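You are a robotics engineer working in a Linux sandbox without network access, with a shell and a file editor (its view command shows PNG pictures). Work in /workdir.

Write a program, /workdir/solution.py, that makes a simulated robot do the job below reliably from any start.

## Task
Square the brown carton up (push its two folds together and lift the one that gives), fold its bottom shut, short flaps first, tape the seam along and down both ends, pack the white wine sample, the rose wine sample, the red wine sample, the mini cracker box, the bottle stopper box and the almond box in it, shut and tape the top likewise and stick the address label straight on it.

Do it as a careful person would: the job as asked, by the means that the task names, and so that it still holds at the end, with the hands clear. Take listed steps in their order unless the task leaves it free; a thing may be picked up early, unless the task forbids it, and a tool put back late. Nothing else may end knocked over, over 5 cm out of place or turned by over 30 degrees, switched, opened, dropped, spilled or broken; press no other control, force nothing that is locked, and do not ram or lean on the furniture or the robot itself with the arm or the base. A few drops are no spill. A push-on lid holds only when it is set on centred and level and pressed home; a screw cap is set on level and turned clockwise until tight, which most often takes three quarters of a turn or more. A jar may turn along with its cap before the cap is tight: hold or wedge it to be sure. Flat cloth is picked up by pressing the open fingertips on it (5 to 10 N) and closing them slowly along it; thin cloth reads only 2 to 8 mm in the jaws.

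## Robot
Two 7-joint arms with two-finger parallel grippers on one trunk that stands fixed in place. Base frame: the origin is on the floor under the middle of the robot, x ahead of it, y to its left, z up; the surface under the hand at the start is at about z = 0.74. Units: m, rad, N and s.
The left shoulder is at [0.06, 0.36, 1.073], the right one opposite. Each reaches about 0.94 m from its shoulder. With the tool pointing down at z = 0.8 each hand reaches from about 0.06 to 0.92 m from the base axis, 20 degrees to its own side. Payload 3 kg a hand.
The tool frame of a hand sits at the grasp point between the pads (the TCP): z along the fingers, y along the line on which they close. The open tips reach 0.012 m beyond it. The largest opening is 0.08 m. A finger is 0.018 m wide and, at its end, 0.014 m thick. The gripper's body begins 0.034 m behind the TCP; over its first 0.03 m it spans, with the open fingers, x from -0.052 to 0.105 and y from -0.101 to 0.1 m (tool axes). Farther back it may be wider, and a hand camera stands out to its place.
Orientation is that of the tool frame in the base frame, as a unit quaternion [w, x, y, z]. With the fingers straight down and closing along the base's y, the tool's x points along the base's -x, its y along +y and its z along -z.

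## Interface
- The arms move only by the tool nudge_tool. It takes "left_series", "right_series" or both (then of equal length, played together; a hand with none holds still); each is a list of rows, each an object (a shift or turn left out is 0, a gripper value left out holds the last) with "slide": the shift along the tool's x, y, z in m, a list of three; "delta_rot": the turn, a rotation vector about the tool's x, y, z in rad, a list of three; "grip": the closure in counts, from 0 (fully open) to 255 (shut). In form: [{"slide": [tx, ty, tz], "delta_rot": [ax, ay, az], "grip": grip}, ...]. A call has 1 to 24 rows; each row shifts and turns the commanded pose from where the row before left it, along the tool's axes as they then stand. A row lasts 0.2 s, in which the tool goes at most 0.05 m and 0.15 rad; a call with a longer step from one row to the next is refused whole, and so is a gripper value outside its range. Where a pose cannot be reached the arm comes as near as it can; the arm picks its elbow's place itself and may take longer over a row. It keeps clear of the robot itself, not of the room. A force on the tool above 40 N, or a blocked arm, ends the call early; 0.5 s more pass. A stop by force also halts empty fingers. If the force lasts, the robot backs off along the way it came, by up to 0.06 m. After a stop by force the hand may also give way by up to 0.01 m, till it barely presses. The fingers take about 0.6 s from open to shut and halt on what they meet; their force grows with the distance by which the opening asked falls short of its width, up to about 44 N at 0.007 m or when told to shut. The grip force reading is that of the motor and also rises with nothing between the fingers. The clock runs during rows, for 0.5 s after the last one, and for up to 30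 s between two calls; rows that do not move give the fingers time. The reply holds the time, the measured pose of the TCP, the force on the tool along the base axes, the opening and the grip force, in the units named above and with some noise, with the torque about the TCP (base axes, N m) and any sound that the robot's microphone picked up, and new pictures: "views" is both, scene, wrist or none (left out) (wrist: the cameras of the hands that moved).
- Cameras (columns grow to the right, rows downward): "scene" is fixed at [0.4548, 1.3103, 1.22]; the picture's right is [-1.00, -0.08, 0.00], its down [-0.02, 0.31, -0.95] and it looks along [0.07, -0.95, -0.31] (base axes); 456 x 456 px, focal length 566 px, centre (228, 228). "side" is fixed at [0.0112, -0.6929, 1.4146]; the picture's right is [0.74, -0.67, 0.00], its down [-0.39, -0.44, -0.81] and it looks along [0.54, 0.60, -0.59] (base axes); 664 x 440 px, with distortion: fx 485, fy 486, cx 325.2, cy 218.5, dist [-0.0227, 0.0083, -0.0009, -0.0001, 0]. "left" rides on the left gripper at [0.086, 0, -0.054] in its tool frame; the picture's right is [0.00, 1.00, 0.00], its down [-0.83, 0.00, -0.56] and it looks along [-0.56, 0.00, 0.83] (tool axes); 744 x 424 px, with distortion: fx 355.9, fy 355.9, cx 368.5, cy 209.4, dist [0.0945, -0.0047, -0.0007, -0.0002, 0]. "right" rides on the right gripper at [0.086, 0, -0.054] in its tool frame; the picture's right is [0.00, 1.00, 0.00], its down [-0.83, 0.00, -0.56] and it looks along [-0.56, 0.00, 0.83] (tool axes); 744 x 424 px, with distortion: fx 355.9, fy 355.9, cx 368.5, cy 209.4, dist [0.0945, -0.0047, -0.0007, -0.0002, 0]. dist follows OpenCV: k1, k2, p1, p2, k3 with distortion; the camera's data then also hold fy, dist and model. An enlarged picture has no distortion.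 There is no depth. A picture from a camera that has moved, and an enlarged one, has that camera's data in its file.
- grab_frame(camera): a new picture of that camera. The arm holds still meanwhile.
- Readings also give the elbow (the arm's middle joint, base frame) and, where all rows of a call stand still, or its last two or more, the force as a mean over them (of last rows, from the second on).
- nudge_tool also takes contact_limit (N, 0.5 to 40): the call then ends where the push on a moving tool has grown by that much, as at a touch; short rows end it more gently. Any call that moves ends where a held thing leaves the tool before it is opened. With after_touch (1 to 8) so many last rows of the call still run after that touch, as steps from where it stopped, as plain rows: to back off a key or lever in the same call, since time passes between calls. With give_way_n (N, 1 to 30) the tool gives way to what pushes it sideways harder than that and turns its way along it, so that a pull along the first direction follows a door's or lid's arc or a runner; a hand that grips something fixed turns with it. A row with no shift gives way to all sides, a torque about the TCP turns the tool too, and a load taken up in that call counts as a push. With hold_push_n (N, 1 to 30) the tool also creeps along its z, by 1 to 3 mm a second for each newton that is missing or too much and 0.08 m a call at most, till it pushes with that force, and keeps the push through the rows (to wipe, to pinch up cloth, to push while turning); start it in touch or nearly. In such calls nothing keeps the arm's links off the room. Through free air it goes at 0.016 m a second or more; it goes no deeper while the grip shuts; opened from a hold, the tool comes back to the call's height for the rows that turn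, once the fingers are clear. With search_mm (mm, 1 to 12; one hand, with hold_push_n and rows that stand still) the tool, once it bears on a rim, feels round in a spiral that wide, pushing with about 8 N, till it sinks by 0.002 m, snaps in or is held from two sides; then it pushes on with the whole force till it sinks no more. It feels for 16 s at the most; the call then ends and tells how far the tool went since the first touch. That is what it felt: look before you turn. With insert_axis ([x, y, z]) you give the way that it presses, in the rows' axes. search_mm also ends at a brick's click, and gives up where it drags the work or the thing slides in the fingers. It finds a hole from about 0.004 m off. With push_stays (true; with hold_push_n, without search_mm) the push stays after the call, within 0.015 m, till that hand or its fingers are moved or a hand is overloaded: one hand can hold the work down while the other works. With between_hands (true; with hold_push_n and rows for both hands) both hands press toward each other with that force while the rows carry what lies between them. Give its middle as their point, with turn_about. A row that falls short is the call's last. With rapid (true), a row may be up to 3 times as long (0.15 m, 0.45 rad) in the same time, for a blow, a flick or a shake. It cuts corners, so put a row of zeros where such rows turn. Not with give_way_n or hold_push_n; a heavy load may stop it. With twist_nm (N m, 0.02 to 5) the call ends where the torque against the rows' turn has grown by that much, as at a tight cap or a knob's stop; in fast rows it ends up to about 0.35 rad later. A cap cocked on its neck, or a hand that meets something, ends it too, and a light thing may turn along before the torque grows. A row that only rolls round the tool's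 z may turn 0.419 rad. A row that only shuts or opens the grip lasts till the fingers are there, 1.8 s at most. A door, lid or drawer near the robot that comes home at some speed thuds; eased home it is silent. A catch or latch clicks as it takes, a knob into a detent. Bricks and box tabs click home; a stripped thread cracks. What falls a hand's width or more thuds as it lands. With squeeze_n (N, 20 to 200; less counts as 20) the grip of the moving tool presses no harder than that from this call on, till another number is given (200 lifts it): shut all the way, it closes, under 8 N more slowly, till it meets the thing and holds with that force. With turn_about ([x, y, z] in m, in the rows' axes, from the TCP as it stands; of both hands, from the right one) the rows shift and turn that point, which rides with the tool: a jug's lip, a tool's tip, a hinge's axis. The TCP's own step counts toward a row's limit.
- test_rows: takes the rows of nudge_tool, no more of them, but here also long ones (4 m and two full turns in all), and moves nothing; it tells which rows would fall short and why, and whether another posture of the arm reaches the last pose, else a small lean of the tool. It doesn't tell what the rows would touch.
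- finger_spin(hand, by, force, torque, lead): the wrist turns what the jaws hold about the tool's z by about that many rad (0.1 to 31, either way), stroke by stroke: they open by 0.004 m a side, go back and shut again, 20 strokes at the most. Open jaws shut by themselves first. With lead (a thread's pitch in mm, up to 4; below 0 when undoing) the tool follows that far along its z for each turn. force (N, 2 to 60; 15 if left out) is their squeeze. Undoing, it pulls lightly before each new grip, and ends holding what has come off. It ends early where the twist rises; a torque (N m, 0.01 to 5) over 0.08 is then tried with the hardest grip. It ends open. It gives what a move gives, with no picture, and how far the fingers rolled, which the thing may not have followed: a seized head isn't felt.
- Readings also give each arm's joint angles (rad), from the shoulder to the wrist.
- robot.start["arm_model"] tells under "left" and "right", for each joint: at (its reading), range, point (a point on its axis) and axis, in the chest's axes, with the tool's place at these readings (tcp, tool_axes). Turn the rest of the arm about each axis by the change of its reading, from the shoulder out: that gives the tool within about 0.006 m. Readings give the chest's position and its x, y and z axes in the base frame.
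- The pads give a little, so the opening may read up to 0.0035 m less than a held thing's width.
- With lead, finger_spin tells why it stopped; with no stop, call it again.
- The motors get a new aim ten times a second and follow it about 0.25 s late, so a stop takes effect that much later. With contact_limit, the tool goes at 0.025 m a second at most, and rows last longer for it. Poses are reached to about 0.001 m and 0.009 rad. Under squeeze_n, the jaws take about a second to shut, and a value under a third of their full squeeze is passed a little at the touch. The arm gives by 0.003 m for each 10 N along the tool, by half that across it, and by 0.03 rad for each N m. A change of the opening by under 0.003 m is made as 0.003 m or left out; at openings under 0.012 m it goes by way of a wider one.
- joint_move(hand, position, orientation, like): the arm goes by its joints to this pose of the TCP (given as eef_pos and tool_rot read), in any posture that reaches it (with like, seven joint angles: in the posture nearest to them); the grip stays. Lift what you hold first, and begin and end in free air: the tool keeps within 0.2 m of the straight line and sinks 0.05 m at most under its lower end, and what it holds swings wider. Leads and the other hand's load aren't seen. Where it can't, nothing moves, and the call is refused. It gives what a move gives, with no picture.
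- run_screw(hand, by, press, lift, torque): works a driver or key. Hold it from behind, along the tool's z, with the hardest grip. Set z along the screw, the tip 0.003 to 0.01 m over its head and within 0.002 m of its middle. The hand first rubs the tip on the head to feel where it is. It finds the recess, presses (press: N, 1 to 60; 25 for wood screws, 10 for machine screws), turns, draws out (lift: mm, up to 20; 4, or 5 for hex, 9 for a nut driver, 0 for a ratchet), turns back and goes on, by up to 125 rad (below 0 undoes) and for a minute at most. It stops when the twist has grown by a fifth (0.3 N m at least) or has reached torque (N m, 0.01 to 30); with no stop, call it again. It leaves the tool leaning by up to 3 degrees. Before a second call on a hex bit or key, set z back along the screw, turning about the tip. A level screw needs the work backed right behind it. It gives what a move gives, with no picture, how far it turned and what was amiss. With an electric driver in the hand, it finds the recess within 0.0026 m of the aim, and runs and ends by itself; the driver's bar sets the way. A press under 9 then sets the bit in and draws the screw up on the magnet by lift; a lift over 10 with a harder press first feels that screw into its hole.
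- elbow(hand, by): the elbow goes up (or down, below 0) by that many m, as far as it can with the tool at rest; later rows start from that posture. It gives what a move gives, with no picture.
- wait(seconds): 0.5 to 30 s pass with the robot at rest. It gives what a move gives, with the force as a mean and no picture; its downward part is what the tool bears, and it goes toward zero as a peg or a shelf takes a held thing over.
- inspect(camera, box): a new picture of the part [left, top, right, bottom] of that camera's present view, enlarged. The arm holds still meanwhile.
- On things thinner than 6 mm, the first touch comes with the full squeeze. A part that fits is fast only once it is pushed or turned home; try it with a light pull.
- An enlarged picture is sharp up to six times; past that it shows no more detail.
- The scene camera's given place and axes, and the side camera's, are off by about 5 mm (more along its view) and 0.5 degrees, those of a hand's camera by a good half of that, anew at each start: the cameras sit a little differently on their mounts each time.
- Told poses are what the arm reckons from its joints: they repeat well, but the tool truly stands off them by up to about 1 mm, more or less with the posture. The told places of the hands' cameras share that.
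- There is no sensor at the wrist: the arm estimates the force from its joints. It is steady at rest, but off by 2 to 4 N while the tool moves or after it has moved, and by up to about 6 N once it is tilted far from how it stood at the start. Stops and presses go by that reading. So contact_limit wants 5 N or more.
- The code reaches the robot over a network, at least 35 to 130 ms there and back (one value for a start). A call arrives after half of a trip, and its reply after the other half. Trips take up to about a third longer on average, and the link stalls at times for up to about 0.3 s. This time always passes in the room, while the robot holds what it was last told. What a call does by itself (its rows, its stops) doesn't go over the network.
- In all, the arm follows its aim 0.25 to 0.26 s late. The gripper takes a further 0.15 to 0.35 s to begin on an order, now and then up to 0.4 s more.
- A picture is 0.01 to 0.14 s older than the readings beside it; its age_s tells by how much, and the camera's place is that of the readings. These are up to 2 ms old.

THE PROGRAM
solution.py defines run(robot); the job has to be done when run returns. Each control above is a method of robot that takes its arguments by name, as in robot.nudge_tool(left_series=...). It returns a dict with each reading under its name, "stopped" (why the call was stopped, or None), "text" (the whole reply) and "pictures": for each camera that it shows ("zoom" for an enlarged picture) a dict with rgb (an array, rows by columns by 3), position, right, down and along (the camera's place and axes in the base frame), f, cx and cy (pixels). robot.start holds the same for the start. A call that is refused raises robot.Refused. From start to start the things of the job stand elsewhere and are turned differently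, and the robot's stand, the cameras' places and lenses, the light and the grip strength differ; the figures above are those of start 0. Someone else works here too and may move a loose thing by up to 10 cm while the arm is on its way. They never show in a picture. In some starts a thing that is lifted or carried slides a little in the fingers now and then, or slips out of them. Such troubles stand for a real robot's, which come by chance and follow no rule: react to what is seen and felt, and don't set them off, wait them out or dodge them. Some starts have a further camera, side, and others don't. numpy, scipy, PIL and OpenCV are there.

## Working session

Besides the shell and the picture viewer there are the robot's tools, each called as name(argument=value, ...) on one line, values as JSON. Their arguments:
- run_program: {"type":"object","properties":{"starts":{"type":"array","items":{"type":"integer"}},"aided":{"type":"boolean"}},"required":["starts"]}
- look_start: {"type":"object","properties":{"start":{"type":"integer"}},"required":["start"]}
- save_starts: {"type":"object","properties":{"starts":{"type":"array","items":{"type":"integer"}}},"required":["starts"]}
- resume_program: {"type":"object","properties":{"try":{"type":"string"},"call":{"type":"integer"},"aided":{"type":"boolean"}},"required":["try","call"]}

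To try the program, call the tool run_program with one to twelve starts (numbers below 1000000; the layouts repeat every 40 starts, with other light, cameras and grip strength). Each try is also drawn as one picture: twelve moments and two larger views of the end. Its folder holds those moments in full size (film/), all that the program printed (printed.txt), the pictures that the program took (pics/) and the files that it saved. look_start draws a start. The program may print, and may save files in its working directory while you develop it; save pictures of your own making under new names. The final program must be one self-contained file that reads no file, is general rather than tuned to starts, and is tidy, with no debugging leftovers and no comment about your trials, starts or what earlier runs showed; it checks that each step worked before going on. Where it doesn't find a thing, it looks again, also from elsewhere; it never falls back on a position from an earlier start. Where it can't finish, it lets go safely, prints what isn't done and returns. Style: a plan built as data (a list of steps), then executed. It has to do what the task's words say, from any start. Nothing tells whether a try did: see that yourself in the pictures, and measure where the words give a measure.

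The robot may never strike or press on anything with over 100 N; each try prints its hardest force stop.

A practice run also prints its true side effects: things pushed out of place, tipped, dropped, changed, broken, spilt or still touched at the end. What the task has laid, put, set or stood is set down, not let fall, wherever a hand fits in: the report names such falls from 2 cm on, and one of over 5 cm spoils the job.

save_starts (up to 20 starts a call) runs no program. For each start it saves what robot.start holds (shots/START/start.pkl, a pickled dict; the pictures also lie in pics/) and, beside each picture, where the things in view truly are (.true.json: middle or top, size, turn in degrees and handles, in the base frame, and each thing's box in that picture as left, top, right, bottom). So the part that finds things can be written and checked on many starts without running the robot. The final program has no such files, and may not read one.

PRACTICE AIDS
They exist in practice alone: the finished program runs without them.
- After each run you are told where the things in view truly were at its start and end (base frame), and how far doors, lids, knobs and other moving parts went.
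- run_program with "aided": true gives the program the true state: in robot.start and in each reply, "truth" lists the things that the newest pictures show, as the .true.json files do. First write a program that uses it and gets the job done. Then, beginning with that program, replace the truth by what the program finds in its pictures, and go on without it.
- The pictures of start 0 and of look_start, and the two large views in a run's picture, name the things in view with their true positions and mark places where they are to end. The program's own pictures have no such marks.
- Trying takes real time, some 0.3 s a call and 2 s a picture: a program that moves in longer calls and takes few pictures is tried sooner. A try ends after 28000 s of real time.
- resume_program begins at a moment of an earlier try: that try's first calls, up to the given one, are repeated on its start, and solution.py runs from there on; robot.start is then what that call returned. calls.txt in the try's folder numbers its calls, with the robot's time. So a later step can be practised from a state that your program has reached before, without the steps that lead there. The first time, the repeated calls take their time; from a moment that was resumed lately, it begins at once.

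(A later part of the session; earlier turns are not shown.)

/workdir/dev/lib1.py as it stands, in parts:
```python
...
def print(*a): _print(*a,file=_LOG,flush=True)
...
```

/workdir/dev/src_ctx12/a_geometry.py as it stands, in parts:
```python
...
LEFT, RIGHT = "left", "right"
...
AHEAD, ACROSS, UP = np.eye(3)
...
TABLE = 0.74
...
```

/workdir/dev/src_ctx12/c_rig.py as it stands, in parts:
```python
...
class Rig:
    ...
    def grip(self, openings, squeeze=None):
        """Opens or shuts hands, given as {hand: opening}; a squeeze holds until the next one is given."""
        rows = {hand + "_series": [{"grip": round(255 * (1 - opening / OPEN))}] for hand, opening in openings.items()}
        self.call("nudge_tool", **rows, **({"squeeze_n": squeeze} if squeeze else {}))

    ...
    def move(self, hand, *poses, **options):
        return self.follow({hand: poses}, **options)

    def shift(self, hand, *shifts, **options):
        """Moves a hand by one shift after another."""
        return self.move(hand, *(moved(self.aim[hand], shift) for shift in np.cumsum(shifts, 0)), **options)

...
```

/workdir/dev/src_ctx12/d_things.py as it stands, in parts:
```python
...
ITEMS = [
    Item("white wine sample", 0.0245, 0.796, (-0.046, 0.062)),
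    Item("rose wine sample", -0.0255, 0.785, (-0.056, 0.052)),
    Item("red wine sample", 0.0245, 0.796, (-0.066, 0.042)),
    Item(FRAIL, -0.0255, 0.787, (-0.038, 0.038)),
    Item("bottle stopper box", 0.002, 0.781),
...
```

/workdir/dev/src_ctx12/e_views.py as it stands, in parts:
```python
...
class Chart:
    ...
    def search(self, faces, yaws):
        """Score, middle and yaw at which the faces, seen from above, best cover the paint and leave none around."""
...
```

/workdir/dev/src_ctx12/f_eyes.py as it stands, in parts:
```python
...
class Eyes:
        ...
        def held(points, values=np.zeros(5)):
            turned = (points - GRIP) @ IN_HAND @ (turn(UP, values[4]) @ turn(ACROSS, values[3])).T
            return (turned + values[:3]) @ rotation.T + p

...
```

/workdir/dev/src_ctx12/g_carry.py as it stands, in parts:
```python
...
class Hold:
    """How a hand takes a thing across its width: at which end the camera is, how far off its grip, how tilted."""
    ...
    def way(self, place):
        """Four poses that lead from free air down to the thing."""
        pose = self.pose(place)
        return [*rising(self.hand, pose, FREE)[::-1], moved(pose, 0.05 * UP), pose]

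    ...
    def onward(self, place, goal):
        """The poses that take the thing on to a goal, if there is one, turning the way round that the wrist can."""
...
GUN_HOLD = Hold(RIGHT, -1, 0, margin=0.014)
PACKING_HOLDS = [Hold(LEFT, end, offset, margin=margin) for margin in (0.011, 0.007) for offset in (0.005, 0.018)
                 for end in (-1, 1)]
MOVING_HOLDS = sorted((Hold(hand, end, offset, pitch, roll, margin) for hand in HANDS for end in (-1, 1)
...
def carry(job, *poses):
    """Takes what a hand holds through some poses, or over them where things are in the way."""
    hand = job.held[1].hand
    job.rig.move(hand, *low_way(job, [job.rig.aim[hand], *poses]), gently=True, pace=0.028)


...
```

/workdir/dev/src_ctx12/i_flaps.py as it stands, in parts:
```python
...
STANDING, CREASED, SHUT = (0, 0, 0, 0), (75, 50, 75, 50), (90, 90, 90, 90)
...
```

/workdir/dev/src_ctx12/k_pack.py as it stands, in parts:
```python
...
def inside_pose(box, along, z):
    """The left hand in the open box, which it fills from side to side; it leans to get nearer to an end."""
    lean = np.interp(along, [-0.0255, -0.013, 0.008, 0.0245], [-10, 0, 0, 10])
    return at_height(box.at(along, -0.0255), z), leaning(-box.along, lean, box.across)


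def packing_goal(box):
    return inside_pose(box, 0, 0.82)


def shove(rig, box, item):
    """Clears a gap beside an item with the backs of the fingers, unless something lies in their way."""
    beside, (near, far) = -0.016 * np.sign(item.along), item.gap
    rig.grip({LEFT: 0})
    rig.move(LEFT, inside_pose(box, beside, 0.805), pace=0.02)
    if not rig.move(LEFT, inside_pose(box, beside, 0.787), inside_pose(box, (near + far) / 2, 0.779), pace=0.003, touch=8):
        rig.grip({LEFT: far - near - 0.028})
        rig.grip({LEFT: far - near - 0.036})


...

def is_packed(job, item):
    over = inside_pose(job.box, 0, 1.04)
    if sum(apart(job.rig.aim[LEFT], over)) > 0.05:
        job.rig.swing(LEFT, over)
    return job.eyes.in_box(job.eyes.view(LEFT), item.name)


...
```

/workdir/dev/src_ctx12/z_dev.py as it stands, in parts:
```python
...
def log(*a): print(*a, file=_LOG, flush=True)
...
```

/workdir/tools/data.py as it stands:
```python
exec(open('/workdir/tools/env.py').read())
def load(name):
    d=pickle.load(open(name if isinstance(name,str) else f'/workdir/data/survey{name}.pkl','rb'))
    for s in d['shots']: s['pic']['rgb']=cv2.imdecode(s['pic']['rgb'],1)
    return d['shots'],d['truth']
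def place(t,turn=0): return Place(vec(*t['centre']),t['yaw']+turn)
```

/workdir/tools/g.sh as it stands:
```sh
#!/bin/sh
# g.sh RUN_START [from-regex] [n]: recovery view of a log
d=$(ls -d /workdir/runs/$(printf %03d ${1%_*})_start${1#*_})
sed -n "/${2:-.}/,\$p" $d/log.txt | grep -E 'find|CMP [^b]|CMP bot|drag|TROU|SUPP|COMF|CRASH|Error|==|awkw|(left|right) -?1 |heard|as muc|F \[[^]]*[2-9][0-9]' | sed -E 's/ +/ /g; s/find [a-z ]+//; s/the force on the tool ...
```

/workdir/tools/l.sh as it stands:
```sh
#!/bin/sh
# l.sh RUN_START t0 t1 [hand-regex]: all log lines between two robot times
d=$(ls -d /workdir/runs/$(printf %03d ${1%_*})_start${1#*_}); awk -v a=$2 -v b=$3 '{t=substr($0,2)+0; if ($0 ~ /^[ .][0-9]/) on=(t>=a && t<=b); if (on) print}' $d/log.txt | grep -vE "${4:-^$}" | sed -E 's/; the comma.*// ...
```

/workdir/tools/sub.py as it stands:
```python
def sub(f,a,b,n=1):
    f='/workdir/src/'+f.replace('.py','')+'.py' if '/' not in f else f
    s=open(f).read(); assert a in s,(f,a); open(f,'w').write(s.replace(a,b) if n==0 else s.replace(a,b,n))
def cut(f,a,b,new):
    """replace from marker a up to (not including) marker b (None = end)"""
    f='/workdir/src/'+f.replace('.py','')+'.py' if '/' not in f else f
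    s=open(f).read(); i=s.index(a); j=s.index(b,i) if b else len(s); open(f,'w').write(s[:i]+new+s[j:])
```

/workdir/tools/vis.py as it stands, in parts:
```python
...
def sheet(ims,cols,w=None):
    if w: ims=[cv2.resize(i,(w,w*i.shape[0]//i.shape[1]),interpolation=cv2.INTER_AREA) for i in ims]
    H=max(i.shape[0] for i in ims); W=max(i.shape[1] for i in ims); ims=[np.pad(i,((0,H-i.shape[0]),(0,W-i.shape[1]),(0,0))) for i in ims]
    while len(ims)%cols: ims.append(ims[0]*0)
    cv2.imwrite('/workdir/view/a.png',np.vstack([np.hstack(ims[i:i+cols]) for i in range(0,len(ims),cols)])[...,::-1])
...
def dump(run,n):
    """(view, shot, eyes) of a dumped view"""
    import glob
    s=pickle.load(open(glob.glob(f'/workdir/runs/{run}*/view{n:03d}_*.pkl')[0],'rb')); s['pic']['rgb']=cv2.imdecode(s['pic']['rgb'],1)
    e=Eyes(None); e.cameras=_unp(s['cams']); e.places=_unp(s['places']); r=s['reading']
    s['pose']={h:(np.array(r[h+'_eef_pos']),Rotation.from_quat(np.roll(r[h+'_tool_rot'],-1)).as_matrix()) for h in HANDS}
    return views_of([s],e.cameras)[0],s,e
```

```bash
cd /workdir && cat src/d_things.py; sh tools/l.sh 90_18 542 590
```

```text
# ---------------------------------------------------------------- the things of the job

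@dataclass(frozen=True, eq=False)
class Shape:
    """A thing as it lies: its paint, the faces that bear it, and blocks (least and most corner) that it fills.

    It is looked for at the yaws, and taken as found if its outline matches so well.
    A hand takes it at the grip, across the width that it has there, or drags it by pressing on the top.
    If it stands on its edge, its underside faces left (1) or right (-1).
    """
    paint: tuple
    faces: np.ndarray
    blocks: tuple
    yaws: range = range(0, 180, 10)
    match: float = 0.4
    grip: np.ndarray = None
    width: float = 0.0
    top: np.ndarray = None
    underside: int = 0

    @property
    def size(self):
        return np.ptp(np.reshape(self.blocks, (-1, 3)), axis=0)


@dataclass
class Place:
    """Where a thing is: its middle and the bearing of its length."""
    middle: np.ndarray
    yaw: float
    shape: Shape = None

    @property
    def along(self):
        return heading(self.yaw)

    @property
    def across(self):
        return heading(self.yaw + 90)

    @property
    def axes(self):
        return np.column_stack([self.along, self.across, UP])

    def at(self, along=0.0, across=0.0, up=0.0):
        return self.middle + self.axes @ (along, across, up)

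    def outer(self, points):
        """Points given in the thing's own axes, in the base frame."""
        return points @ self.axes.T + self.middle

    def inner(self, points):
        return (points - self.middle) @ self.axes


def block_faces(least, most):
    """The top and the sides of a block."""
    (x0, y0, z0), (x1, y1, z1) = least, most
    foot, top = (np.array([(x0, y0, z), (x1, y0, z), (x1, y1, z), (x0, y1, z)]) for z in (z0, z1))
    sides = np.stack([foot, np.roll(foot, 1, 0), np.roll(top, 1, 0), top], 1)
    return np.concatenate([[top], sides]) if z1 > z0 else top[None]


def disc_faces(middle, radius):
    return np.array([[middle + radius * heading(a + b) for b in (0, 20, 180, 200)] for a in range(0, 180, 20)])


def lying(paint, *size):
    """The shapes of a small box: on its broad side, on its narrow side and on its end."""
    def shape(length, width, height):
        block = (-length / 2, -width / 2, 0.001), (length / 2, width / 2, height)
        return Shape(paint, block_faces(*block), (block,), grip=(height - 0.003) * UP, width=width, top=height * UP)

    a, b, c = size
    return [shape(*sides) for sides in dict.fromkeys([(a, b, c), (a, c, b), (b, c, a)])]


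def fallen_gun(roll, pitch):
    """The tape gun after a fall: rolled about its length, its nose raised. Upturned, its plate hides most of the tape."""
    rotation, underside, half = turn(ACROSS, -pitch) @ turn(AHEAD, roll), round(sin(roll)), 0.024 * UP
    cuts = [[SPOOL + 0.0535 * heading(90 + side * angle) + z * half for side, z in ((1, 1), (-1, 1), (-1, -1), (1, -1))]
            for angle in np.linspace(8, 172 if underside else 76, 8)]
    spool = np.array([[a[i - 1], a[i], b[i], b[i - 1]] for a, b in zip(cuts, cuts[1:]) for i in range(4)] + cuts[::7])
    bends = [ROLLER + ROLLER_RADIUS * heading(angle) for angle in (-130, -50, 30)] + [SPOOL + 0.0535 * heading(30)]
    strip = np.array([[a + half, b + half, b - half, a - half] for a, b in zip(bends, bends[1:])])
    handle, nose = block_faces(HANDLE[0], (-0.04, *HANDLE[1][1:])), block_faces(*GUN_BLOCKS[2])
    plate = block_faces((-0.04, -0.036, 0), (0.09, 0.022, 0.003))
    lift = -(spool @ rotation[2]).min() * UP
    handle, spool, strip, nose, plate, grip, hub = (points @ rotation.T + lift for points in
                                                    (handle, spool, strip, nose, plate, HANDLE_END, at_height(SPOOL, 0.018)))
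    blocks = tuple((tuple(part.min((0, 1))), tuple(part.max((0, 1)))) for part in (handle, spool, nose, plate))
    return Shape((RED, ORANGE), np.concatenate([handle, spool] + [strip] * abs(underside)), blocks, range(0, 360, 5), 0.42,
                 grip, 0.024, at_height(hub, spool[..., 2].max() + 0.003), underside)


LENGTH, WIDTH, DEPTH, FLAP = 0.241, 0.172, 0.101, 0.086
CORNER = LENGTH / 2 + 0.002
BOTTOM_UP, UPRIGHT = TABLE + DEPTH + FLAP, TABLE + DEPTH + 0.002
GRIP, HANDLE_END, PLATE_EDGE = vec(-0.036, -0.018, 0.043), vec(-0.135, -0.018, 0.027), vec(-0.036, 0.008, 0.002)
SPOOL, ROLLER, ROLLER_RADIUS = vec(0.036, 0.009, 0.029), vec(0.141, -0.0505, 0.029), 0.012
HANDLE = (-0.152, -0.0285, 0.015), (-0.023, -0.0075, 0.042)
GUN_BLOCKS = HANDLE, ((-0.018, -0.045, 0), (0.09, 0.063, 0.058)), ((0.09, -0.063, 0), (0.154, -0.007, 0.056))
IN_HAND = np.diag([-1.0, 1.0, -1.0])

# A colour is the range of each tone, measured from the table's own. A paint is one colour or several.
ANY = (-9, 9)
CARD = (-1.2, 0.7), (0.11, 0.36), (0.19, 0.52)
DIM_CARD = ANY, (0.03, 0.45), (0.1, 0.8)
PAPER = (0.22, 9), (-0.08, 0.15), (-0.05, 0.25)
CREAM = (0.05, 9), (-0.04, 0.2), (0.03, 0.3)
BLACK = (-9, -0.4), (-0.12, 0.17), (-0.07, 0.5)
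GOLD = ANY, (-0.05, 0.16), (0.15, 0.7)
RED = ANY, (0.5, 9), (-0.05, 0.35)
AMBER = ANY, (0.19, 0.7), (0.13, 9)
ORANGE = ANY, (0.3, 0.7), (0.45, 9)
GLARE = (0.42, 9), (-0.08, 0.15), (-0.07, 0.25)

GUN, FRAIL = "tape gun", "mini cracker box"
FLAT_GUN = Shape(RED, np.concatenate([block_faces(*HANDLE), disc_faces(SPOOL + 0.025 * UP, 0.036)]), GUN_BLOCKS,
                 range(0, 360, 5), 0.7, GRIP, 0.022, vec(0.02, 0, 0.056))
UPTURNED_GUN = fallen_gun(180, 0)
GUNS_ON_EDGE = [fallen_gun(90, 6.5), *(fallen_gun(-90, pitch) for pitch in range(-39, 60, 12))]
BAR = (-0.052, -0.012, 0.02), (0.052, 0.012, 0.044)
TUMBLED_GUN = Shape(RED, block_faces(*BAR), (BAR,), match=0.1, top=0.04 * UP)  # any other way: only the handle tells of it
TABLE_TOP = (-0.4, -0.68, 0), (0.4, 0.68, 0)
BLANK = (-0.2035, -0.1368, 0.009), (0.2035, 0.1368, 0.009)
SHAPES = {
    "table": [Shape(((-0.55, 0.5), (-0.05, 0.05), (-0.06, 0.06)), block_faces(*TABLE_TOP), (TABLE_TOP,), range(-30, 31, 3))],
    "carton": [Shape(CARD, block_faces(*BLANK), (((-0.205, -0.137, 0), (0.205, 0.137, 0.013)),), range(0, 180, 4))],
    GUN: [FLAT_GUN, UPTURNED_GUN, *GUNS_ON_EDGE, TUMBLED_GUN],
    "leaflet": [Shape((CREAM, CARD),
                      np.array([[(x, -0.21, 0), (x, 0.21, 0), (0.092, 0.21, 0.195), (0.092, -0.21, 0.195)] for x in (0, 0.185)]),
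                      tuple(((0.47 * z, -0.212, 0), (0.195, 0.212, z + 0.025)) for z in np.arange(0, 0.25, 0.04)),
                      range(-40, 41, 4))],
    "label": [Shape(PAPER, block_faces((-0.0575, -0.0385, 0.075), (0.0575, 0.0385, 0.075)),
                    (((-0.034, -0.06, 0), (0.086, 0.06, 0.075)), ((-0.057, -0.038, 0.07), (0, 0.038, 0.075))),
                    range(-80, 81, 10))],
    FRAIL: lying((ANY, (0, 0.33), (0.55, 9)), 0.085, 0.042, 0.034),
    "white wine sample": lying((ANY, (-9, -0.13), (0.05, 9)), 0.1, 0.036, 0.036),
    "red wine sample": lying(((-9, 0), (0.4, 9), (-0.25, 0.1)), 0.1, 0.036, 0.036),
    "rose wine sample": lying(((-0.35, 9), (0.2, 0.55), (-0.17, 0.08)), 0.1, 0.036, 0.036),
    "almond box": lying((ANY, (-9, -0.04), (-9, -0.1)), 0.068, 0.042, 0.03),
    "bottle stopper box": lying((BLACK, GOLD, GLARE), 0.072, 0.032, 0.032),
}


def box_at(middle, yaw, hinges):
    """The standing box. Its middle is at the height of the upper flaps' hinges; its block leaves it a little play."""
    return Place(at_height(middle, hinges), yaw, Shape(CARD, None, (((-0.133, -0.098, -0.19), (0.133, 0.098, 0.095)),)))


@dataclass(frozen=True)
class Item:
    """A thing to pack: where along the box and how high the hand lets go, and the gap that is then cleared beside it."""
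    name: str
    along: float
    height: float
    gap: tuple = ()


ITEMS = [
    Item("white wine sample", 0.0245, 0.796, (-0.046, 0.062)),
    Item("rose wine sample", -0.0255, 0.785, (-0.056, 0.052)),
    Item("red wine sample", 0.0245, 0.796, (-0.066, 0.042)),
    Item(FRAIL, -0.0255, 0.787, (-0.038, 0.038)),
    Item("bottle stopper box", 0.002, 0.781),
    Item("almond box", 0.0, 0.795),
]
MOVABLE = [GUN] + [item.name for item in ITEMS]


# ---------------------------------------------------------------- room
# What moves is filled with balls, each a row of x, y, z and radius.

HAND_BALLS = np.array(
    [(0, y, z, 0.023) for y in np.linspace(-0.082, 0.082, 9) for z in (-0.057, -0.09)]
    + [(0.0845, 0, -0.054, 0.02), (0.05, 0, -0.085, 0.015), (-0.036, 0, -0.052, 0.018), (0, -0.065, -0.118, 0.025)]
    + [(0, 0, z, 0.046) for z in (-0.13, -0.17, -0.21, -0.25)])


def finger_balls(opening):
    return np.array([(0, side * (opening / 2 + out), z, 0.009) for side in (1, -1)
                     for out, z in ((0.007, 0.003), (0.009, -0.01), (0.013, -0.022), (0.017, -0.034))])


def carried(balls, *poses):
    """Balls given in the tool's axes, at each of the tool's poses."""
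    return np.vstack([np.column_stack([balls[:, :3] @ rotation.T + p, balls[:, 3]]) for p, rotation in poses])


def hand_balls(opening, *poses):
    return carried(np.vstack([HAND_BALLS, finger_balls(opening)]), *poses)


@cache
def block_balls(least, most, step=0.025):
    """Points that fill a block."""
    return grid(*(np.append(first, span(first, last, step)) for first, last in zip(least, most)), 0)


def place_balls(place):
    return carried(np.vstack([block_balls(*block) for block in place.shape.blocks]), (place.middle, place.axes))


@dataclass
class Stage:
    """What a part of the job takes: ways of the hands, each as (hand, opening, poses), and balls for what they move."""
    ways: list
    loads: list = ()

    def balls(self):
        return np.vstack([*self.loads, *(hand_balls(opening, *poses) for _, opening, poses in self.ways)])

    def comfort(self, rig, needed=0.0):
        """The least comfort of the arms, or the first that is less than needed."""
        least = np.inf
        for hand, _, poses in self.ways:
            least = min(least, rig.comfort(hand, poses))
            if least < needed:
                break
        return least


def room(balls, places):
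    """The least gap between balls and things, 0.05 at most, and below zero where they cut into each other."""
    gap = 0.05
    for place in places:
        near = balls[np.hypot(balls[:, 0] - place.middle[0], balls[:, 1] - place.middle[1]) < place.shape.size.max() + 0.06]
        points = place.inner(near[:, :3])
        for least, most in place.shape.blocks:
            x, y, z = np.maximum(least - points, points - most).T
            outside = np.sqrt(np.maximum(x, 0) ** 2 + np.maximum(y, 0) ** 2 + np.maximum(z, 0) ** 2)
            gap = (outside + np.minimum(np.maximum(np.maximum(x, y), z), 0) - near[:, 3]).min(initial=gap)
    return gap


def behind(points, place, eye):
    """Which points a thing of one block hides from an eye."""
    ends = [(corner - place.inner(eye)) / ((points - eye) @ place.axes + 1e-12) for corner in place.shape.blocks[0]]
    return np.minimum(*ends).max(-1) < np.maximum(*ends).min(-1, initial=1)


def covered(points, place, margin):
    """Which points lie over or under a thing, or within a margin of that."""
    flat = place.inner(points)[..., :2]
    return np.any([np.maximum(least[:2] - flat, flat - most[:2]).max(-1) < margin
                   for least, most in place.shape.blocks], 0)
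 542.9 l [0.733 0.054 1.06 ] jm [0.35 0.66 0.12 1.13 -0.08 1.35 -2.88] 
.544.5 l [0.78 0.033 0.935] e [1 -1 1] 0.01 F [-1 1 -1] w0.058 
.545.8 l [0.778 0.034 0.824] e [0 1 0] 0.00 F [1 0 1] w0.058 
. find rose wine sample 0.69 0.92 273 [0.7963 0.031 168.6565]
. unmoved 0.87 156 0.001
 CMP rose wine sample [0.796 0.031] 169 err [-1 1] 0.7 
.547.6 l [0.778 0.034 0.802] e [0 -1 -1] 0.01 F [0 0 0] w0.058 
.549.9 l [0.779 0.035 0.773] e [0 1 0] 0.00 F [-2 -1 -1] w0.058 
.551.9 l [0.779 0.035 0.773] e [0 0 0] 0.00 F [-1 -1 -1] w0.035 
 554.9 r [0.572 -0.128 1.12 ] jm [0.24 -0.04 0.12 2.02 0.28 1.08 -1.34] 
 carton [0.5837 0.1451 0.3346 0.0412 0. -2.0568 0.1614 2.2872] 135 0.89 [0. 0.]
 CMP box [0.584 0.145] 0 err [1 2] 0.3 l0 r-0 f-1 b0 w90 z0.843
.560.6 l [0.636 0.096 0.989] e [0 -1 0] 0.00 F [0 0 -1] w0.035 
.562.8 l [0.583 0.12 0.99 ] e [-1 1 0] 0.00 F [-2 -1 -2] w0.035 
.565.4 l [0.584 0.119 0.88 ] e [0 -1 0] 0.01 F [-1 0 -2] w0.035 
.570.6 l [0.558 0.119 0.799] e [0 -1 -1] 0.01 F [0 0 0] w0.035 
.572.8 l [0.558 0.119 0.785] e [-1 -1 0] 0.00 F [-1 -1 -1] w0.035 
.574.0 l [0.558 0.119 0.785] e [-1 -1 0] 0.00 F [-1 -1 0] w0.046 
.575.3 l [0.558 0.119 0.81 ] e [0 -1 0] 0.00 F [0 -1 0] w0.046 
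.577.9 l [0.558 0.119 0.81 ] e [0 0 0] 0.00 F [-1 0 -1] w0.001 
.579.1 l [0.6 0.119 0.805] e [0 0 0] 0.01 F [0 1 -1] w0.001 
.582.3 l [0.581 0.12 0.78 ] e [0 0 1] 0.00 F [-2 1 -1] w0.001 
.583.9 l [0.581 0.12 0.779] e [-1 1 0] 0.01 F [0 0 -1] w0.080 
.585.0 l [0.581 0.12 0.779] e [-1 1 0] 0.01 F [0 0 -1] w0.075 
.587.6 l [0.582 0.12 1.041] e [-2 1 1] 0.00 F [1 0 0] w0.072 
 inbox rose wine sample 0.69
 IN whi 71,-20,25 y0 t0 | ros -71,-3,25 y-16 t0
== pack2 588 12:13
 red wine sample left 1 0.005 0 0 0.011
```

```bash
cd /workdir && cat tools/n3.py; sed -n 1,60p tools/vis.py; python3 tools/n3.py 090_start18,530,745
```

```text
exec(open('/workdir/tools/vis.py').read())
import glob,sys
def nums(run,t0,t1):
    return [int(f.split('view')[1][:3]) for f in sorted(glob.glob(f'/workdir/runs/{run}/view*.pkl')) if t0<=pickle.load(open(f,'rb'))['reading']['clock']<=t1]
run,t0,t1=sys.argv[1].split(','); N=nums(run,float(t0),float(t1)); print(N); N=eval('N['+(sys.argv[2] if len(sys.argv)>2 else ':4')+']')
sheet([dump(run,n)[0].picture['rgb'] for n in N],2,420)
exec(open('/workdir/tools/data.py').read())
import time
LOG=[]
def log(*a): LOG.append(a)
def views_of(shots,cams):
    out=[]
    for s in shots:
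        v=View(cams[s['hand']],s['pic']); r=s['reading']; h=s['hand']
        def pose(h):
            w,x,y,z=r[h+'_tool_rot']; return np.array(r[h+'_eef_pos']),Rotation.from_quat([x,y,z,w]).as_matrix()
        o=OTHER[h]; arm=ARM[o].balls(np.array(r[o+'_joint angles'])[None])[0,:7]
        v.hide(np.vstack([carried(finger_balls(r[h+'_grip_width']),pose(h)),hand_balls(r[o+'_grip_width'],pose(o)),np.insert(arm,3,.07,1)])); out.append(v)
    return out
def draw(v,guesses,reach=None,k=1):
    im=cv2.resize((v.picture['rgb']*(.6+.4*v.clear[...,None])).astype(np.uint8),None,fx=k,fy=k,interpolation=cv2.INTER_CUBIC)
    for g in guesses:
        F=g.faces(g.values); e,p,o=v.outline(F)
        for q in v.pixels(v.position+p): cv2.circle(im,np.int32((q+.5)*k).tolist(),1,(0,255,255),-1)
        if reach:
            e,r,s=v.borders(F,g.paint,reach)
            for q,w in zip(v.pixels(v.position+r@v.axes.T),s):
                if w>.3: cv2.circle(im,np.int32((q+.5)*k).tolist(),1,(255,0,255),-1)
    return im
def sheet(ims,cols,w=None):
    if w: ims=[cv2.resize(i,(w,w*i.shape[0]//i.shape[1]),interpolation=cv2.INTER_AREA) for i in ims]
    H=max(i.shape[0] for i in ims); W=max(i.shape[1] for i in ims); ims=[np.pad(i,((0,H-i.shape[0]),(0,W-i.shape[1]),(0,0))) for i in ims]
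    while len(ims)%cols: ims.append(ims[0]*0)
    cv2.imwrite('/workdir/view/a.png',np.vstack([np.hstack(ims[i:i+cols]) for i in range(0,len(ims),cols)])[...,::-1])
def true_places(truth):
    T={}
    for n,t in truth.items():
        if 'yaw' not in t or 'centre' not in t: continue
        p=Place(at_height(t['centre'],TABLE),t['yaw'])
        if n=='brown carton': T['carton']=Place(p.at(.085),p.yaw)
        elif n=='red tape gun': T['tape gun']=p
        elif n=='address label': T['label']=Place(p.middle,p.yaw+90)
        elif n=='carton leaflet': T['leaflet']=Place(p.at(0,-.092),p.yaw+90)
        elif n in SHAPES: T[n]=p
    for n,p in T.items(): p.shape=SHAPES[n][0]
    return T
def found(n):
    P,C=pickle.load(open(f'/workdir/data/found{n}.pkl','rb')); e=Eyes(None)
    e.places={k:Place(m,y,SHAPES[k][0]) for k,(m,y) in P.items()}; e.cameras={h:Camera(*c) for h,c in C.items()}; return e
def plot(places,title='',extra=(),balls=None,k=260):
    im=np.full((int(1.0*k),int(1.6*k),3),255,np.uint8); f=lambda p:np.int32(np.c_[(0.8-p[:,1])*k,(1.2-p[:,0])*k])
    for x in (0.3,0.6,0.9): cv2.polylines(im,[f(np.array([[x,-1],[x,1]]))],False,(225,225,225))
    for y in (-.6,-.3,0,.3,.6): cv2.polylines(im,[f(np.array([[0,y],[2,y]]))],False,(225,225,225))
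    for n,p in list(places.items())+list(extra):
        for b in p.shape.blocks: cv2.polylines(im,[f(p.outer(block_faces(*b)[0]))],True,{'carton':(200,100,0),'tape gun':(255,0,0),'label':(0,0,0),'table':(120,120,120),'leaflet':(150,150,150)}.get(n,(0,150,0)),1,cv2.LINE_AA)
        if n=='carton': cv2.polylines(im,[f(np.array([p.at(.2,-.13),p.at(.2,.13)]))],False,(0,0,255),2)
    cv2.putText(im,str(title),(3,14),0,0.5,(0,0,0)); return im
class _R: start=start(0)
def job_of(n):
    j=Job(_R); j.eyes=found(n); j.eyes.rig=j.rig; return j
def _unp(o):
    if not isinstance(o, dict): return o
    if '__cam' in o: return Camera(*o['__cam'])
    if '__place' in o:
        m, y, s = o['__place']; return box_at(m, y, m[2]) if s == 'box' else Place(m, y, s and SHAPES[s[0]][s[1]])
    return {k: _unp(v) for k, v in o.items()}
[49, 50, 51, 52, 53, 54, 55, 56, 57, 58, 59, 60, 61, 62, 63, 64, 65, 66, 67, 68]
```

```bash
cd /workdir && ls runs/090_start18/ | grep -E 'view0(4[5-9]|5|6)' | tr '\n' ' '; python3 - <<'P'
exec(open('/workdir/tools/vis.py').read())
import glob
N=[]
for k in range(6):
    f=sorted(glob.glob(f'/workdir/runs/090_start18/view*_pack{k}_l.pkl'))[-1]; N.append(int(f.split('view')[1][:3]))
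print(N)
sheet([dump('090_start18',n)[0].picture['rgb'][:,130:610] for n in N],3,330)
P
```

```text
view045_flip_r.pkl view046_pack0_l.pkl view047_pack0_l.pkl view048_pack0_r.pkl view049_pack0_l.pkl view050_pack1_l.pkl view051_pack1_l.pkl view052_pack1_r.pkl view053_pack1_l.pkl view054_pack2_l.pkl view055_pack2_l.pkl view056_pack2_r.pkl view057_pack2_l.pkl view058_pack3_l.pkl view059_pack3_l.pkl view060_pack3_r.pkl view061_pack3_l.pkl view062_pack4_l.pkl view063_pack4_l.pkl view064_pack4_r.pkl view065_pack4_l.pkl view066_pack5_l.pkl view067_pack5_l.pkl view068_pack5_r.pkl view069_pack5_l.pkl [49, 53, 57, 61, 65, 69]
```

View /workdir/view/a.png

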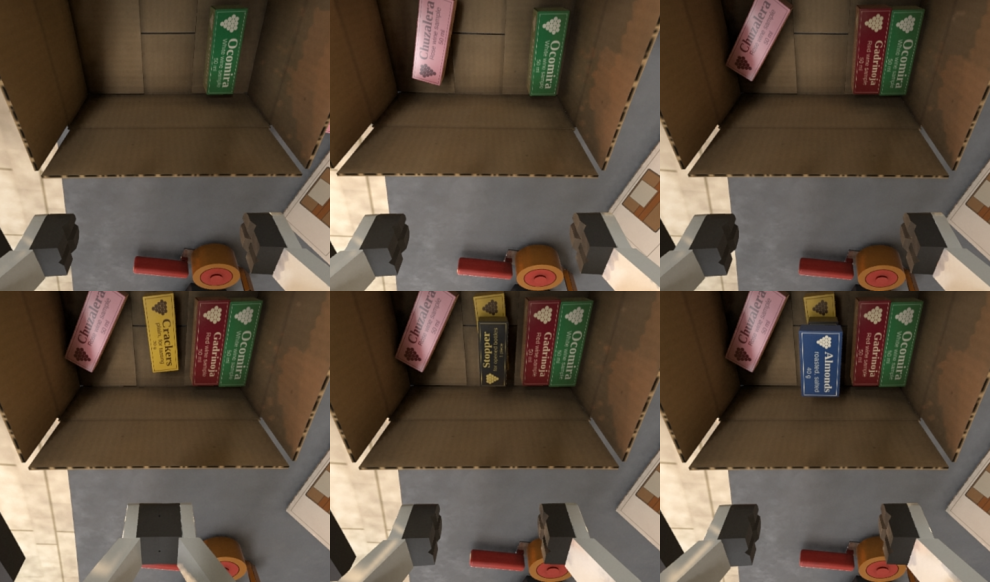

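```bash
cd /workdir && python3 - <<'P'
import glob,re
n=0
for d in sorted(glob.glob('runs/0[7-9]*_start*')):
    try: L=open(d+'/log.txt').read().split('\n')
    except: continue
    step=''; last=None
    for i,l in enumerate(L):
        if l.startswith('== '): step=l.split()[1]; n+=step=='pack5'
        if 'held thing left' in l and not l.startswith('TROUBLE') and not l.startswith('SUPP') and step.startswith('pack'):
            m=re.match(r' ([\d.]+) (\w) (\[.*?\]).*(row \d+)',l)
            j=i
            while not re.match(r'    \w.* (left|right) -?1 ',L[j]): j-=1
            k=i
            while not L[k].startswith('TROUBLE'): k+=1
            c=next(x for x in L[j:] if 'CMP' in x); nx=next((x for x in L[k:] if ('CMP' in x and 'box [' not in x[:12]) or 'inbox' in x),'')
            print(d[5:],step,m[3],m[4],L[k].split('@')[-1].split()[2][:6],re.search(r'\[.*?\]',c)[0],'->',re.sub(' +',' ',nx)[:70])
print(n)
P
grep -h -E '^    [a-z].* left -?1 0.018' runs/0[7-9]*/log.txt | sort | uniq -c; cat src/m_layout.py
```

```text
071_start68 pack4 [0.444 0.296 0.878] row 8 carry: [0.441 0.299] ->  CMP bottle stopper box [0.441 0.299] 135 err [0 0] 0.3 
072_start9 pack2 [0.687 0.425 0.832] row 6 carry: [0.683 0.424] ->  CMP red wine sample [0.684 0.423] 26 err [ 1 -2] 0.3 
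075_start25 pack5 [0.733 0.139 0.985] row 16 carry: [0.839 0.16 ] ->  CMP almond box [0.776 0.153] 23 err [0 0] -0.1 
079_start47 pack1 [0.816 0.174 0.842] row 8 carry: [0.816 0.172] ->  CMP rose wine sample [0.818 0.171] 44 err [ 0 -1] 0.1 
079_start9 pack5 [0.625 0.527 0.825] row 7 carry: [0.626 0.521] ->  CMP almond box [0.625 0.528] 108 err [ 1 -2] 0.4 
082_start10 pack0 [0.588 0.41  0.831] row 7 carry: [0.585 0.414] ->  CMP white wine sample [0.586 0.412] 132 err [0 1] -0.2 
082_start10 pack1 [0.684 0.302 0.987] row 24 carry: [0.814 0.5  ] ->  CMP rose wine sample [0.681 0.305] 132 err [0 1] -0.1 
082_start5 pack5 [0.586 0.499 0.826] row 6 carry: [0.584 0.494] ->  CMP almond box [0.585 0.5 ] 53 err [0 1] -0.3 
082_start6 pack5 [0.775 0.228 0.89 ] row 12 carry: [0.816 0.249] ->  CMP almond box [0.788 0.233] 144 err [ 0 -2] -0.2 
090_start1 pack1 [0.764 0.287 0.965] row 13 carry: [0.79  0.301] ->  CMP rose wine sample [0.773 0.29 ] 35 err [1 0] 0.2 
090_start1 pack2 [0.818 0.178 0.832] row 7 carry: [0.814 0.175] ->  CMP red wine sample [0.818 0.172] 46 err [ 0 -1] -0.3 
090_start8 pack0 [0.586 0.438 0.818] row 11 carry: [0.594 0.476] ->  CMP white wine sample [0.592 0.458] 81 err [0 0] -0.9 
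34
      1     almond box left -1 0.018 0 -15 0.007
      4     almond box left -1 0.018 0 0 0.011
      4     bottle stopper box left -1 0.018 0 0 0.011
      1     bottle stopper box left 1 0.018 -15 0 0.011
      6     red wine sample left 1 0.018 -45 -27 0.011
      2     rose wine sample left -1 0.018 0 0 0.011
      1     rose wine sample left 1 0.018 -45 27 0.011
      2     white wine sample left -1 0.018 0 0 0.011


# ---------------------------------------------------------------- making room

def boxing_stage(spot):
    """All that is done to the standing box."""
    boxes = [box_at(spot.middle, spot.yaw, hinges) for hinges in (BOTTOM_UP, UPRIGHT)]
    stages = [*map(taping_stage, boxes), *map(folding_stage, boxes), turning_stage(boxes[0]), laying_stage(boxes[1])]
    return Stage([way for stage in stages for way in stage.ways], [load for stage in stages for load in stage.loads])


def box_work(job):
    return boxing_stage(job.spot)


def on_table(job, place, margin):
    return covered(place_balls(place)[:, :3], job.eyes.places["table"], -margin).all()


def best_place(job, places, stage_at, cost):
    """The place for a stage that best weighs the arms' comfort against what is in the way and a further cost."""
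    balls = stage_at(Place(TABLE * UP, 0, places[0].shape)).balls()
    costs = [job.crowding(carried(balls, (at_height(place.middle, 0), place.axes))) + cost(place) for place in places]
    best, least = None, 3.0
    for index in np.argsort(costs):
        needed = 0.25 - (least - costs[index]) / 2
        if needed > 0.24:
            break
        comfort = stage_at(places[index]).comfort(job.rig, max(needed, 0.03))
        if comfort > max(needed, 0.03):
            best, least = places[index], costs[index] + 2 * max(0, 0.25 - comfort)
    log('    best', best and (best.middle[:2], best.yaw), '%.2f' % least)  # dev
    if not best:
        raise Trouble("there is no room to work in")
    return best


def choose_places(job):
    """Chooses where the box will stand and where the flat carton is squared up."""
    blank, gun = job.eyes.places["carton"], job.eyes.places[GUN]
    fetching = hand_balls(0.05, *GUN_HOLD.way(gun))
    spots = [box_at(p, p[2], BOTTOM_UP) for p in grid(np.arange(0.47, 0.62, 0.02), np.arange(-0.1, 0.27, 0.02), range(-15, 16, 5))]
    spots = [spot for spot in spots if on_table(job, spot, 0.005) and taping_slack(spot) > 0.012]
    job.spot = best_place(job, spots, boxing_stage,
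                          lambda spot: abs(spot.middle[0] - 0.53) + 0.3 * abs(spot.middle[1] - 0.11) + 0.002 * abs(spot.yaw)
                          + 0.3 * (room(fetching, [spot]) < 0))
    flats = [Place(at_height(p, TABLE), p[2], blank.shape)
             for p in grid(np.arange(0.5, 0.67, 0.02), np.arange(-0.1, 0.17, 0.02), range(-110, -59, 10))]
    job.flat = best_place(job, [flat for flat in flats if on_table(job, flat, 0.01)], squaring_stage,
                          lambda flat: 0.2 * np.linalg.norm(flat.middle - blank.middle) + 0.5 * abs(flat.middle[0] - 0.58)
                          + 0.3 * abs(flat.middle[1] - 0.02) + 0.001 * abs(flat.yaw + 90))


def busy_room(stage):
    """Balls for the room that a stage takes near the table."""
    balls = stage.balls()
    return balls[balls[:, 2] - balls[:, 3] < TABLE + 0.12]


def packable(job, place, others, holds=PACKING_HOLDS):
    return any(hold.suits(job.rig, place, others, packing_goal(job.spot)) for hold in holds)


def item_parking(job, name, hold, busy):
    """The nearest place that is out of the way and good for packing from; the right hand just passes an item on."""
    now, others = job.eyes.places[name], job.eyes.others(name)
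    box = [box_at(job.spot.middle, job.spot.yaw, UPRIGHT)] * (hold.hand == LEFT)
    places = [Place(at_height(p, TABLE), p[2], now.shape)
              for p in grid(np.arange(0.34, 0.85, 0.025), np.arange(-0.2, 0.75, 0.025), range(0, 360, 45))
              if all(0.36 < stretch(hand, p) < 0.78 for hand in (LEFT, hold.hand))]
    twist = hold.twist(hold.pose(now))
    places.sort(key=lambda place: math.dist(place.middle, now.middle) + 0.0005 * abs(hold.twist(hold.pose(place)) - twist))
    return next((place for gap in (0.035, 0.015) for place in places
                 if on_table(job, place, 0.025) and room(place_balls(place), others) > gap
                 and (hold.hand == RIGHT or room(busy, [place]) > 0.015)
                 and packable(job, place, others + box, PACKING_HOLDS[:2])
                 and hold.level.suits(job.rig, place, others, hold.pose(now))), None)


def gun_parking(job, busy, hold=GUN_HOLD):
    """The gun's own place, or the nearest to it that is out of the way."""
    home, now, others = job.gun_home, job.eyes.places[GUN], job.eyes.others(GUN)
    places = [Place(at_height(p, TABLE), p[2], FLAT_GUN)
              for p in grid(np.arange(0.38, 0.87, 0.02), np.arange(-0.7, -0.05, 0.02), range(-105, 106, 15))]
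    places.sort(key=lambda place: np.linalg.norm(place.middle - home.middle) + 0.002 * abs(place.yaw))
    return next((place for place, gap in [(home, 0.003), *product(places, [0.012])]
                 if gun_fits(job, place, gap) and room(busy, [place]) > gap + 0.004
                 and room(hand_balls(0.05, GUN_HOLD.pose(place)), others) > gap - 0.003 and gun_suits(job, place, job.spot)
                 and (hold is GUN_HOLD or hold.level.suits(job.rig, place, others, hold.pose(now)))), None)


def move_thing(job, name, busy):
    """Sets a thing down where it is out of the way and easy to take. Tells whether there was a way to try that."""
    hold = first_hold(job, name, GUN_HOLDS if name == GUN else MOVING_HOLDS)
    place = hold and (gun_parking(job, busy, hold) if name == GUN else item_parking(job, name, hold, busy))
    if place and take(job, name, [hold], hold.level.pose(place)):
        put_at(job, replace(place, shape=job.eyes.places[name].shape))
    return bool(place)


def clear_items(job, busy, names):
    """Moves those of some items that are in the way, or hard to take for packing, and any that hem them in."""
    places, box = job.eyes.places, box_at(job.spot.middle, job.spot.yaw, UPRIGHT)
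    for _ in range(16):
        awkward = [name for name in names
                   if room(busy, [places[name]]) < 0.006 or not packable(job, places[name], job.eyes.others(name) + [box])]
        log('    awkward', awkward)  # dev
        if not awkward:
            return
        beside = [item.name for item in ITEMS if item.name in places and item.name not in awkward
                  and room(place_balls(places[item.name]), [places[name] for name in awkward]) < 0.03]
        if not (any(move_thing(job, name, busy) for name in awkward + beside)
                or any(drag_thing(job, name) for name in sorted(awkward + beside, key=FRAIL.__eq__))):
            break
    raise Trouble(f"the {awkward[0]} cannot be got at")


def make_room(job):
    """Moves the gun and the items out of the way of the work, and to where they can be taken later."""
    choose_places(job)
    dragging = list(map(place_balls, drag_way(job.box, job.flat, job.crowding)))
    squaring, boxing = squaring_stage(job.flat), boxing_stage(job.spot)
    coming = Stage(squaring.ways + boxing.ways, dragging + squaring.loads + boxing.loads)
    clear_items(job, busy_room(coming), [item.name for item in ITEMS])
    put_gun_away(job, lambda job: coming)
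```

```bash
cd /workdir && python3 - <<'P'
exec(open('tools/sub.py').read())
sub('g_carry','''PACKING_HOLDS = [Hold(LEFT, end, offset, margin=margin) for margin in (0.011, 0.007) for offset in (0.005, 0.018)
                 for end in (-1, 1)]''','''PACKING_HOLDS = [Hold(LEFT, end, 0.005, margin=margin) for margin in (0.011, 0.007) for end in (-1, 1)]''')
cut('k_pack','def shove(','def is_packed','''def shove(rig, box, item, z):
    """Clears a gap beside an item with the backs of the fingers, unless something lies in their way."""
    beside, (near, far) = -0.016 * np.sign(item.along), item.gap
    rig.grip({LEFT: 0})
    rig.move(LEFT, inside_pose(box, beside, z + 0.026), pace=0.02)
    if not rig.move(LEFT, inside_pose(box, beside, z + 0.008), inside_pose(box, (near + far) / 2, z), pace=0.003, touch=8):
        rig.grip({LEFT: far - near - 0.028})
        rig.grip({LEFT: far - near - 0.036})


def lower_item(rig, box, item):
    """Lowers the held item to its place in the box. Tells whether it has come to stand on something else."""
    rig.move(LEFT, inside_pose(box, 0, 0.88), gently=True, pace=0.02)
    if not rig.move(LEFT, inside_pose(box, item.along, item.height + 0.015), pace=0.004, touch=8):
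        rig.move(LEFT, inside_pose(box, item.along, item.height), pace=0.002, touch=6)
    return rig.aim[LEFT][0][2] > item.height + 0.012


def put_in(job, item):
    rig, eyes = job.rig, job.eyes
    eyes.box([RIGHT], STANDING)
    box, width = job.box, rig.width(LEFT)
    carry(job, *job.held[1].onward(eyes.places[item.name], packing_goal(box)))
    stacked = lower_item(rig, box, item)
    if stacked and item is ITEMS[-2]:  # the middle has to stay free for the last item
        item = replace(ITEMS[0], name=item.name)
        stacked = lower_item(rig, box, item)
    z = rig.aim[LEFT][0][2] if stacked else TABLE + 0.039
    rig.grip({LEFT: width + 0.012})
    job.held = None
    rig.shift(LEFT, 0.025 * UP, pace=0.01)
    if item.gap:
        shove(rig, box, item, z)
    rig.move(LEFT, inside_pose(box, 0, 0.88), inside_pose(box, 0, 1.04), pace=0.03)


''')
P
grep -n -A3 "def is_packed" src/k_pack.py | head; sh tools/l.sh 90_18 720 745;  sh tools/g.sh 90_43 "== tape" 60
```

```text
129:def is_packed(job, item):
130-    over = inside_pose(job.box, 0, 1.04)
131-    if sum(apart(job.rig.aim[LEFT], over)) > 0.05:
132-        job.rig.swing(LEFT, over)
 722.7 l [0.569 0.124 0.813] e [0 0 17] 0.00 F [1 -1 1] w0.031 row 19 (left hand): changed by as muc
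.723.7 l [0.569 0.124 0.813] e [0 0 0] 0.00 F [1 -1 -1] w0.043 
.724.9 l [0.568 0.125 0.838] e [0 1 0] 0.00 F [-1 1 0] w0.043 
.727.1 l [0.566 0.124 1.04 ] e [0 0 0] 0.00 F [-1 0 0] w0.043 
 inbox bottle stopper box 3.20
 IN whi 97,-21,25 y0 t0 | ros -78,0,25 y-31 t0 | red 61,-18,25 y0 t0 | min 3,-5,24 y5 t90 | bot 3,-19,61 y0 t0
== pack5 727 12:16
 almond box left -1 0.005 0 0 0.011
.729.5 l [0.566 0.124 1.06 ] e [0 0 0] 0.01 F [1 1 0] w0.043 
.730.7 l [0.566 0.124 1.06 ] e [0 0 0] 0.00 F [1 1 0] w0.064 
 733.5 l [0.78 0.279 1.06 ] jm [0.02 0.6 0.13 1.25 -0.08 1.31 0.16] 
.735.0 l [0.821 0.274 0.931] e [1 0 0] 0.00 F [-1 -1 -2] w0.064 
.736.5 l [0.82 0.275 0.816] e [0 1 -1] 0.01 F [-1 0 1] w0.064 
. find almond box 0.65 0.99 295 [0.8152 0.2735 0.2988]
. unmoved 0.99 168 0.000
 CMP almond box [0.815 0.274] 0 err [-1 -2] 0.3 
.738.4 l [0.821 0.273 0.798] e [1 0 1] 0.00 F [-2 1 -1] w0.064 
.740.6 l [0.82 0.274 0.766] e [0 0 -1] 0.01 F [-1 2 0] w0.064 
.742.6 l [0.82 0.274 0.766] e [0 0 -1] 0.01 F [-2 2 0] w0.041 
 carton [0.5669 0.1503 -1.1573 -0.0749 0.5146 -1.8827 0.282 4.9662] 170 0.94 [0. 0.]
 CMP box [0.567 0.15 ] -1 err [0 2] -0.0 l0 r-0 f-2 b0 w90 z0.843
== tape 259 12:04
 tape gun right -1 0 0 0 0.014
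.60/.00  CMP tape gun [ 0.78 -0.141] 0 err [1 1] 0.2 
TROUBLE stopped in row 15 (right hand): the held thing left the tool; the commanded pose is now the measured one @tape_seam:1823 draw_tape:1798 carry:
.77/.00  CMP tape gun [ 0.759 -0.148] 356 err [0 0] 0.3 
 tape gun right -1 0 0 0 0.014
.57/.00  CMP tape gun [ 0.759 -0.148] -4 err [0 0] 0.4 
TROUBLE stopped in row 7 (right hand): the held thing left the tool; the commanded pose is now the measured one @tape_seam:1824 put_at:1262 carry:1255
.31/.19 .29/.27 .30/.35 .33/.47 .32/.31 .31/.32 .30/.28 .29/.30 .27/.32 .31/.56 .39/.57 .42/.17  CMP tape gun [0.776 0.105] 191 err [214 85] 3.7 tilt 
TROUBLE the tape gun cannot be got at @tape_seam:1821 put_gun_away:1711
TROUBLE the tape gun cannot be got at @tape_seam:1821 put_gun_away:1711
TROUBLE the tape gun cannot be got at @tape_seam:1821 put_gun_away:1711
TROUBLE the tape gun cannot be got at @tape_seam:1821 put_gun_away:1711
TROUBLE the tape gun cannot be got at @tape_seam:1821 put_gun_away:1711
TROUBLE the tape gun cannot be got at @tape_seam:1821 put_gun_away:1711
TROUBLE the tape gun cannot be got at @tape_seam:1821 put_gun_away:1711
TROUBLE the tape gun cannot be got at @tape_seam:1821 put_gun_away:1711
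```

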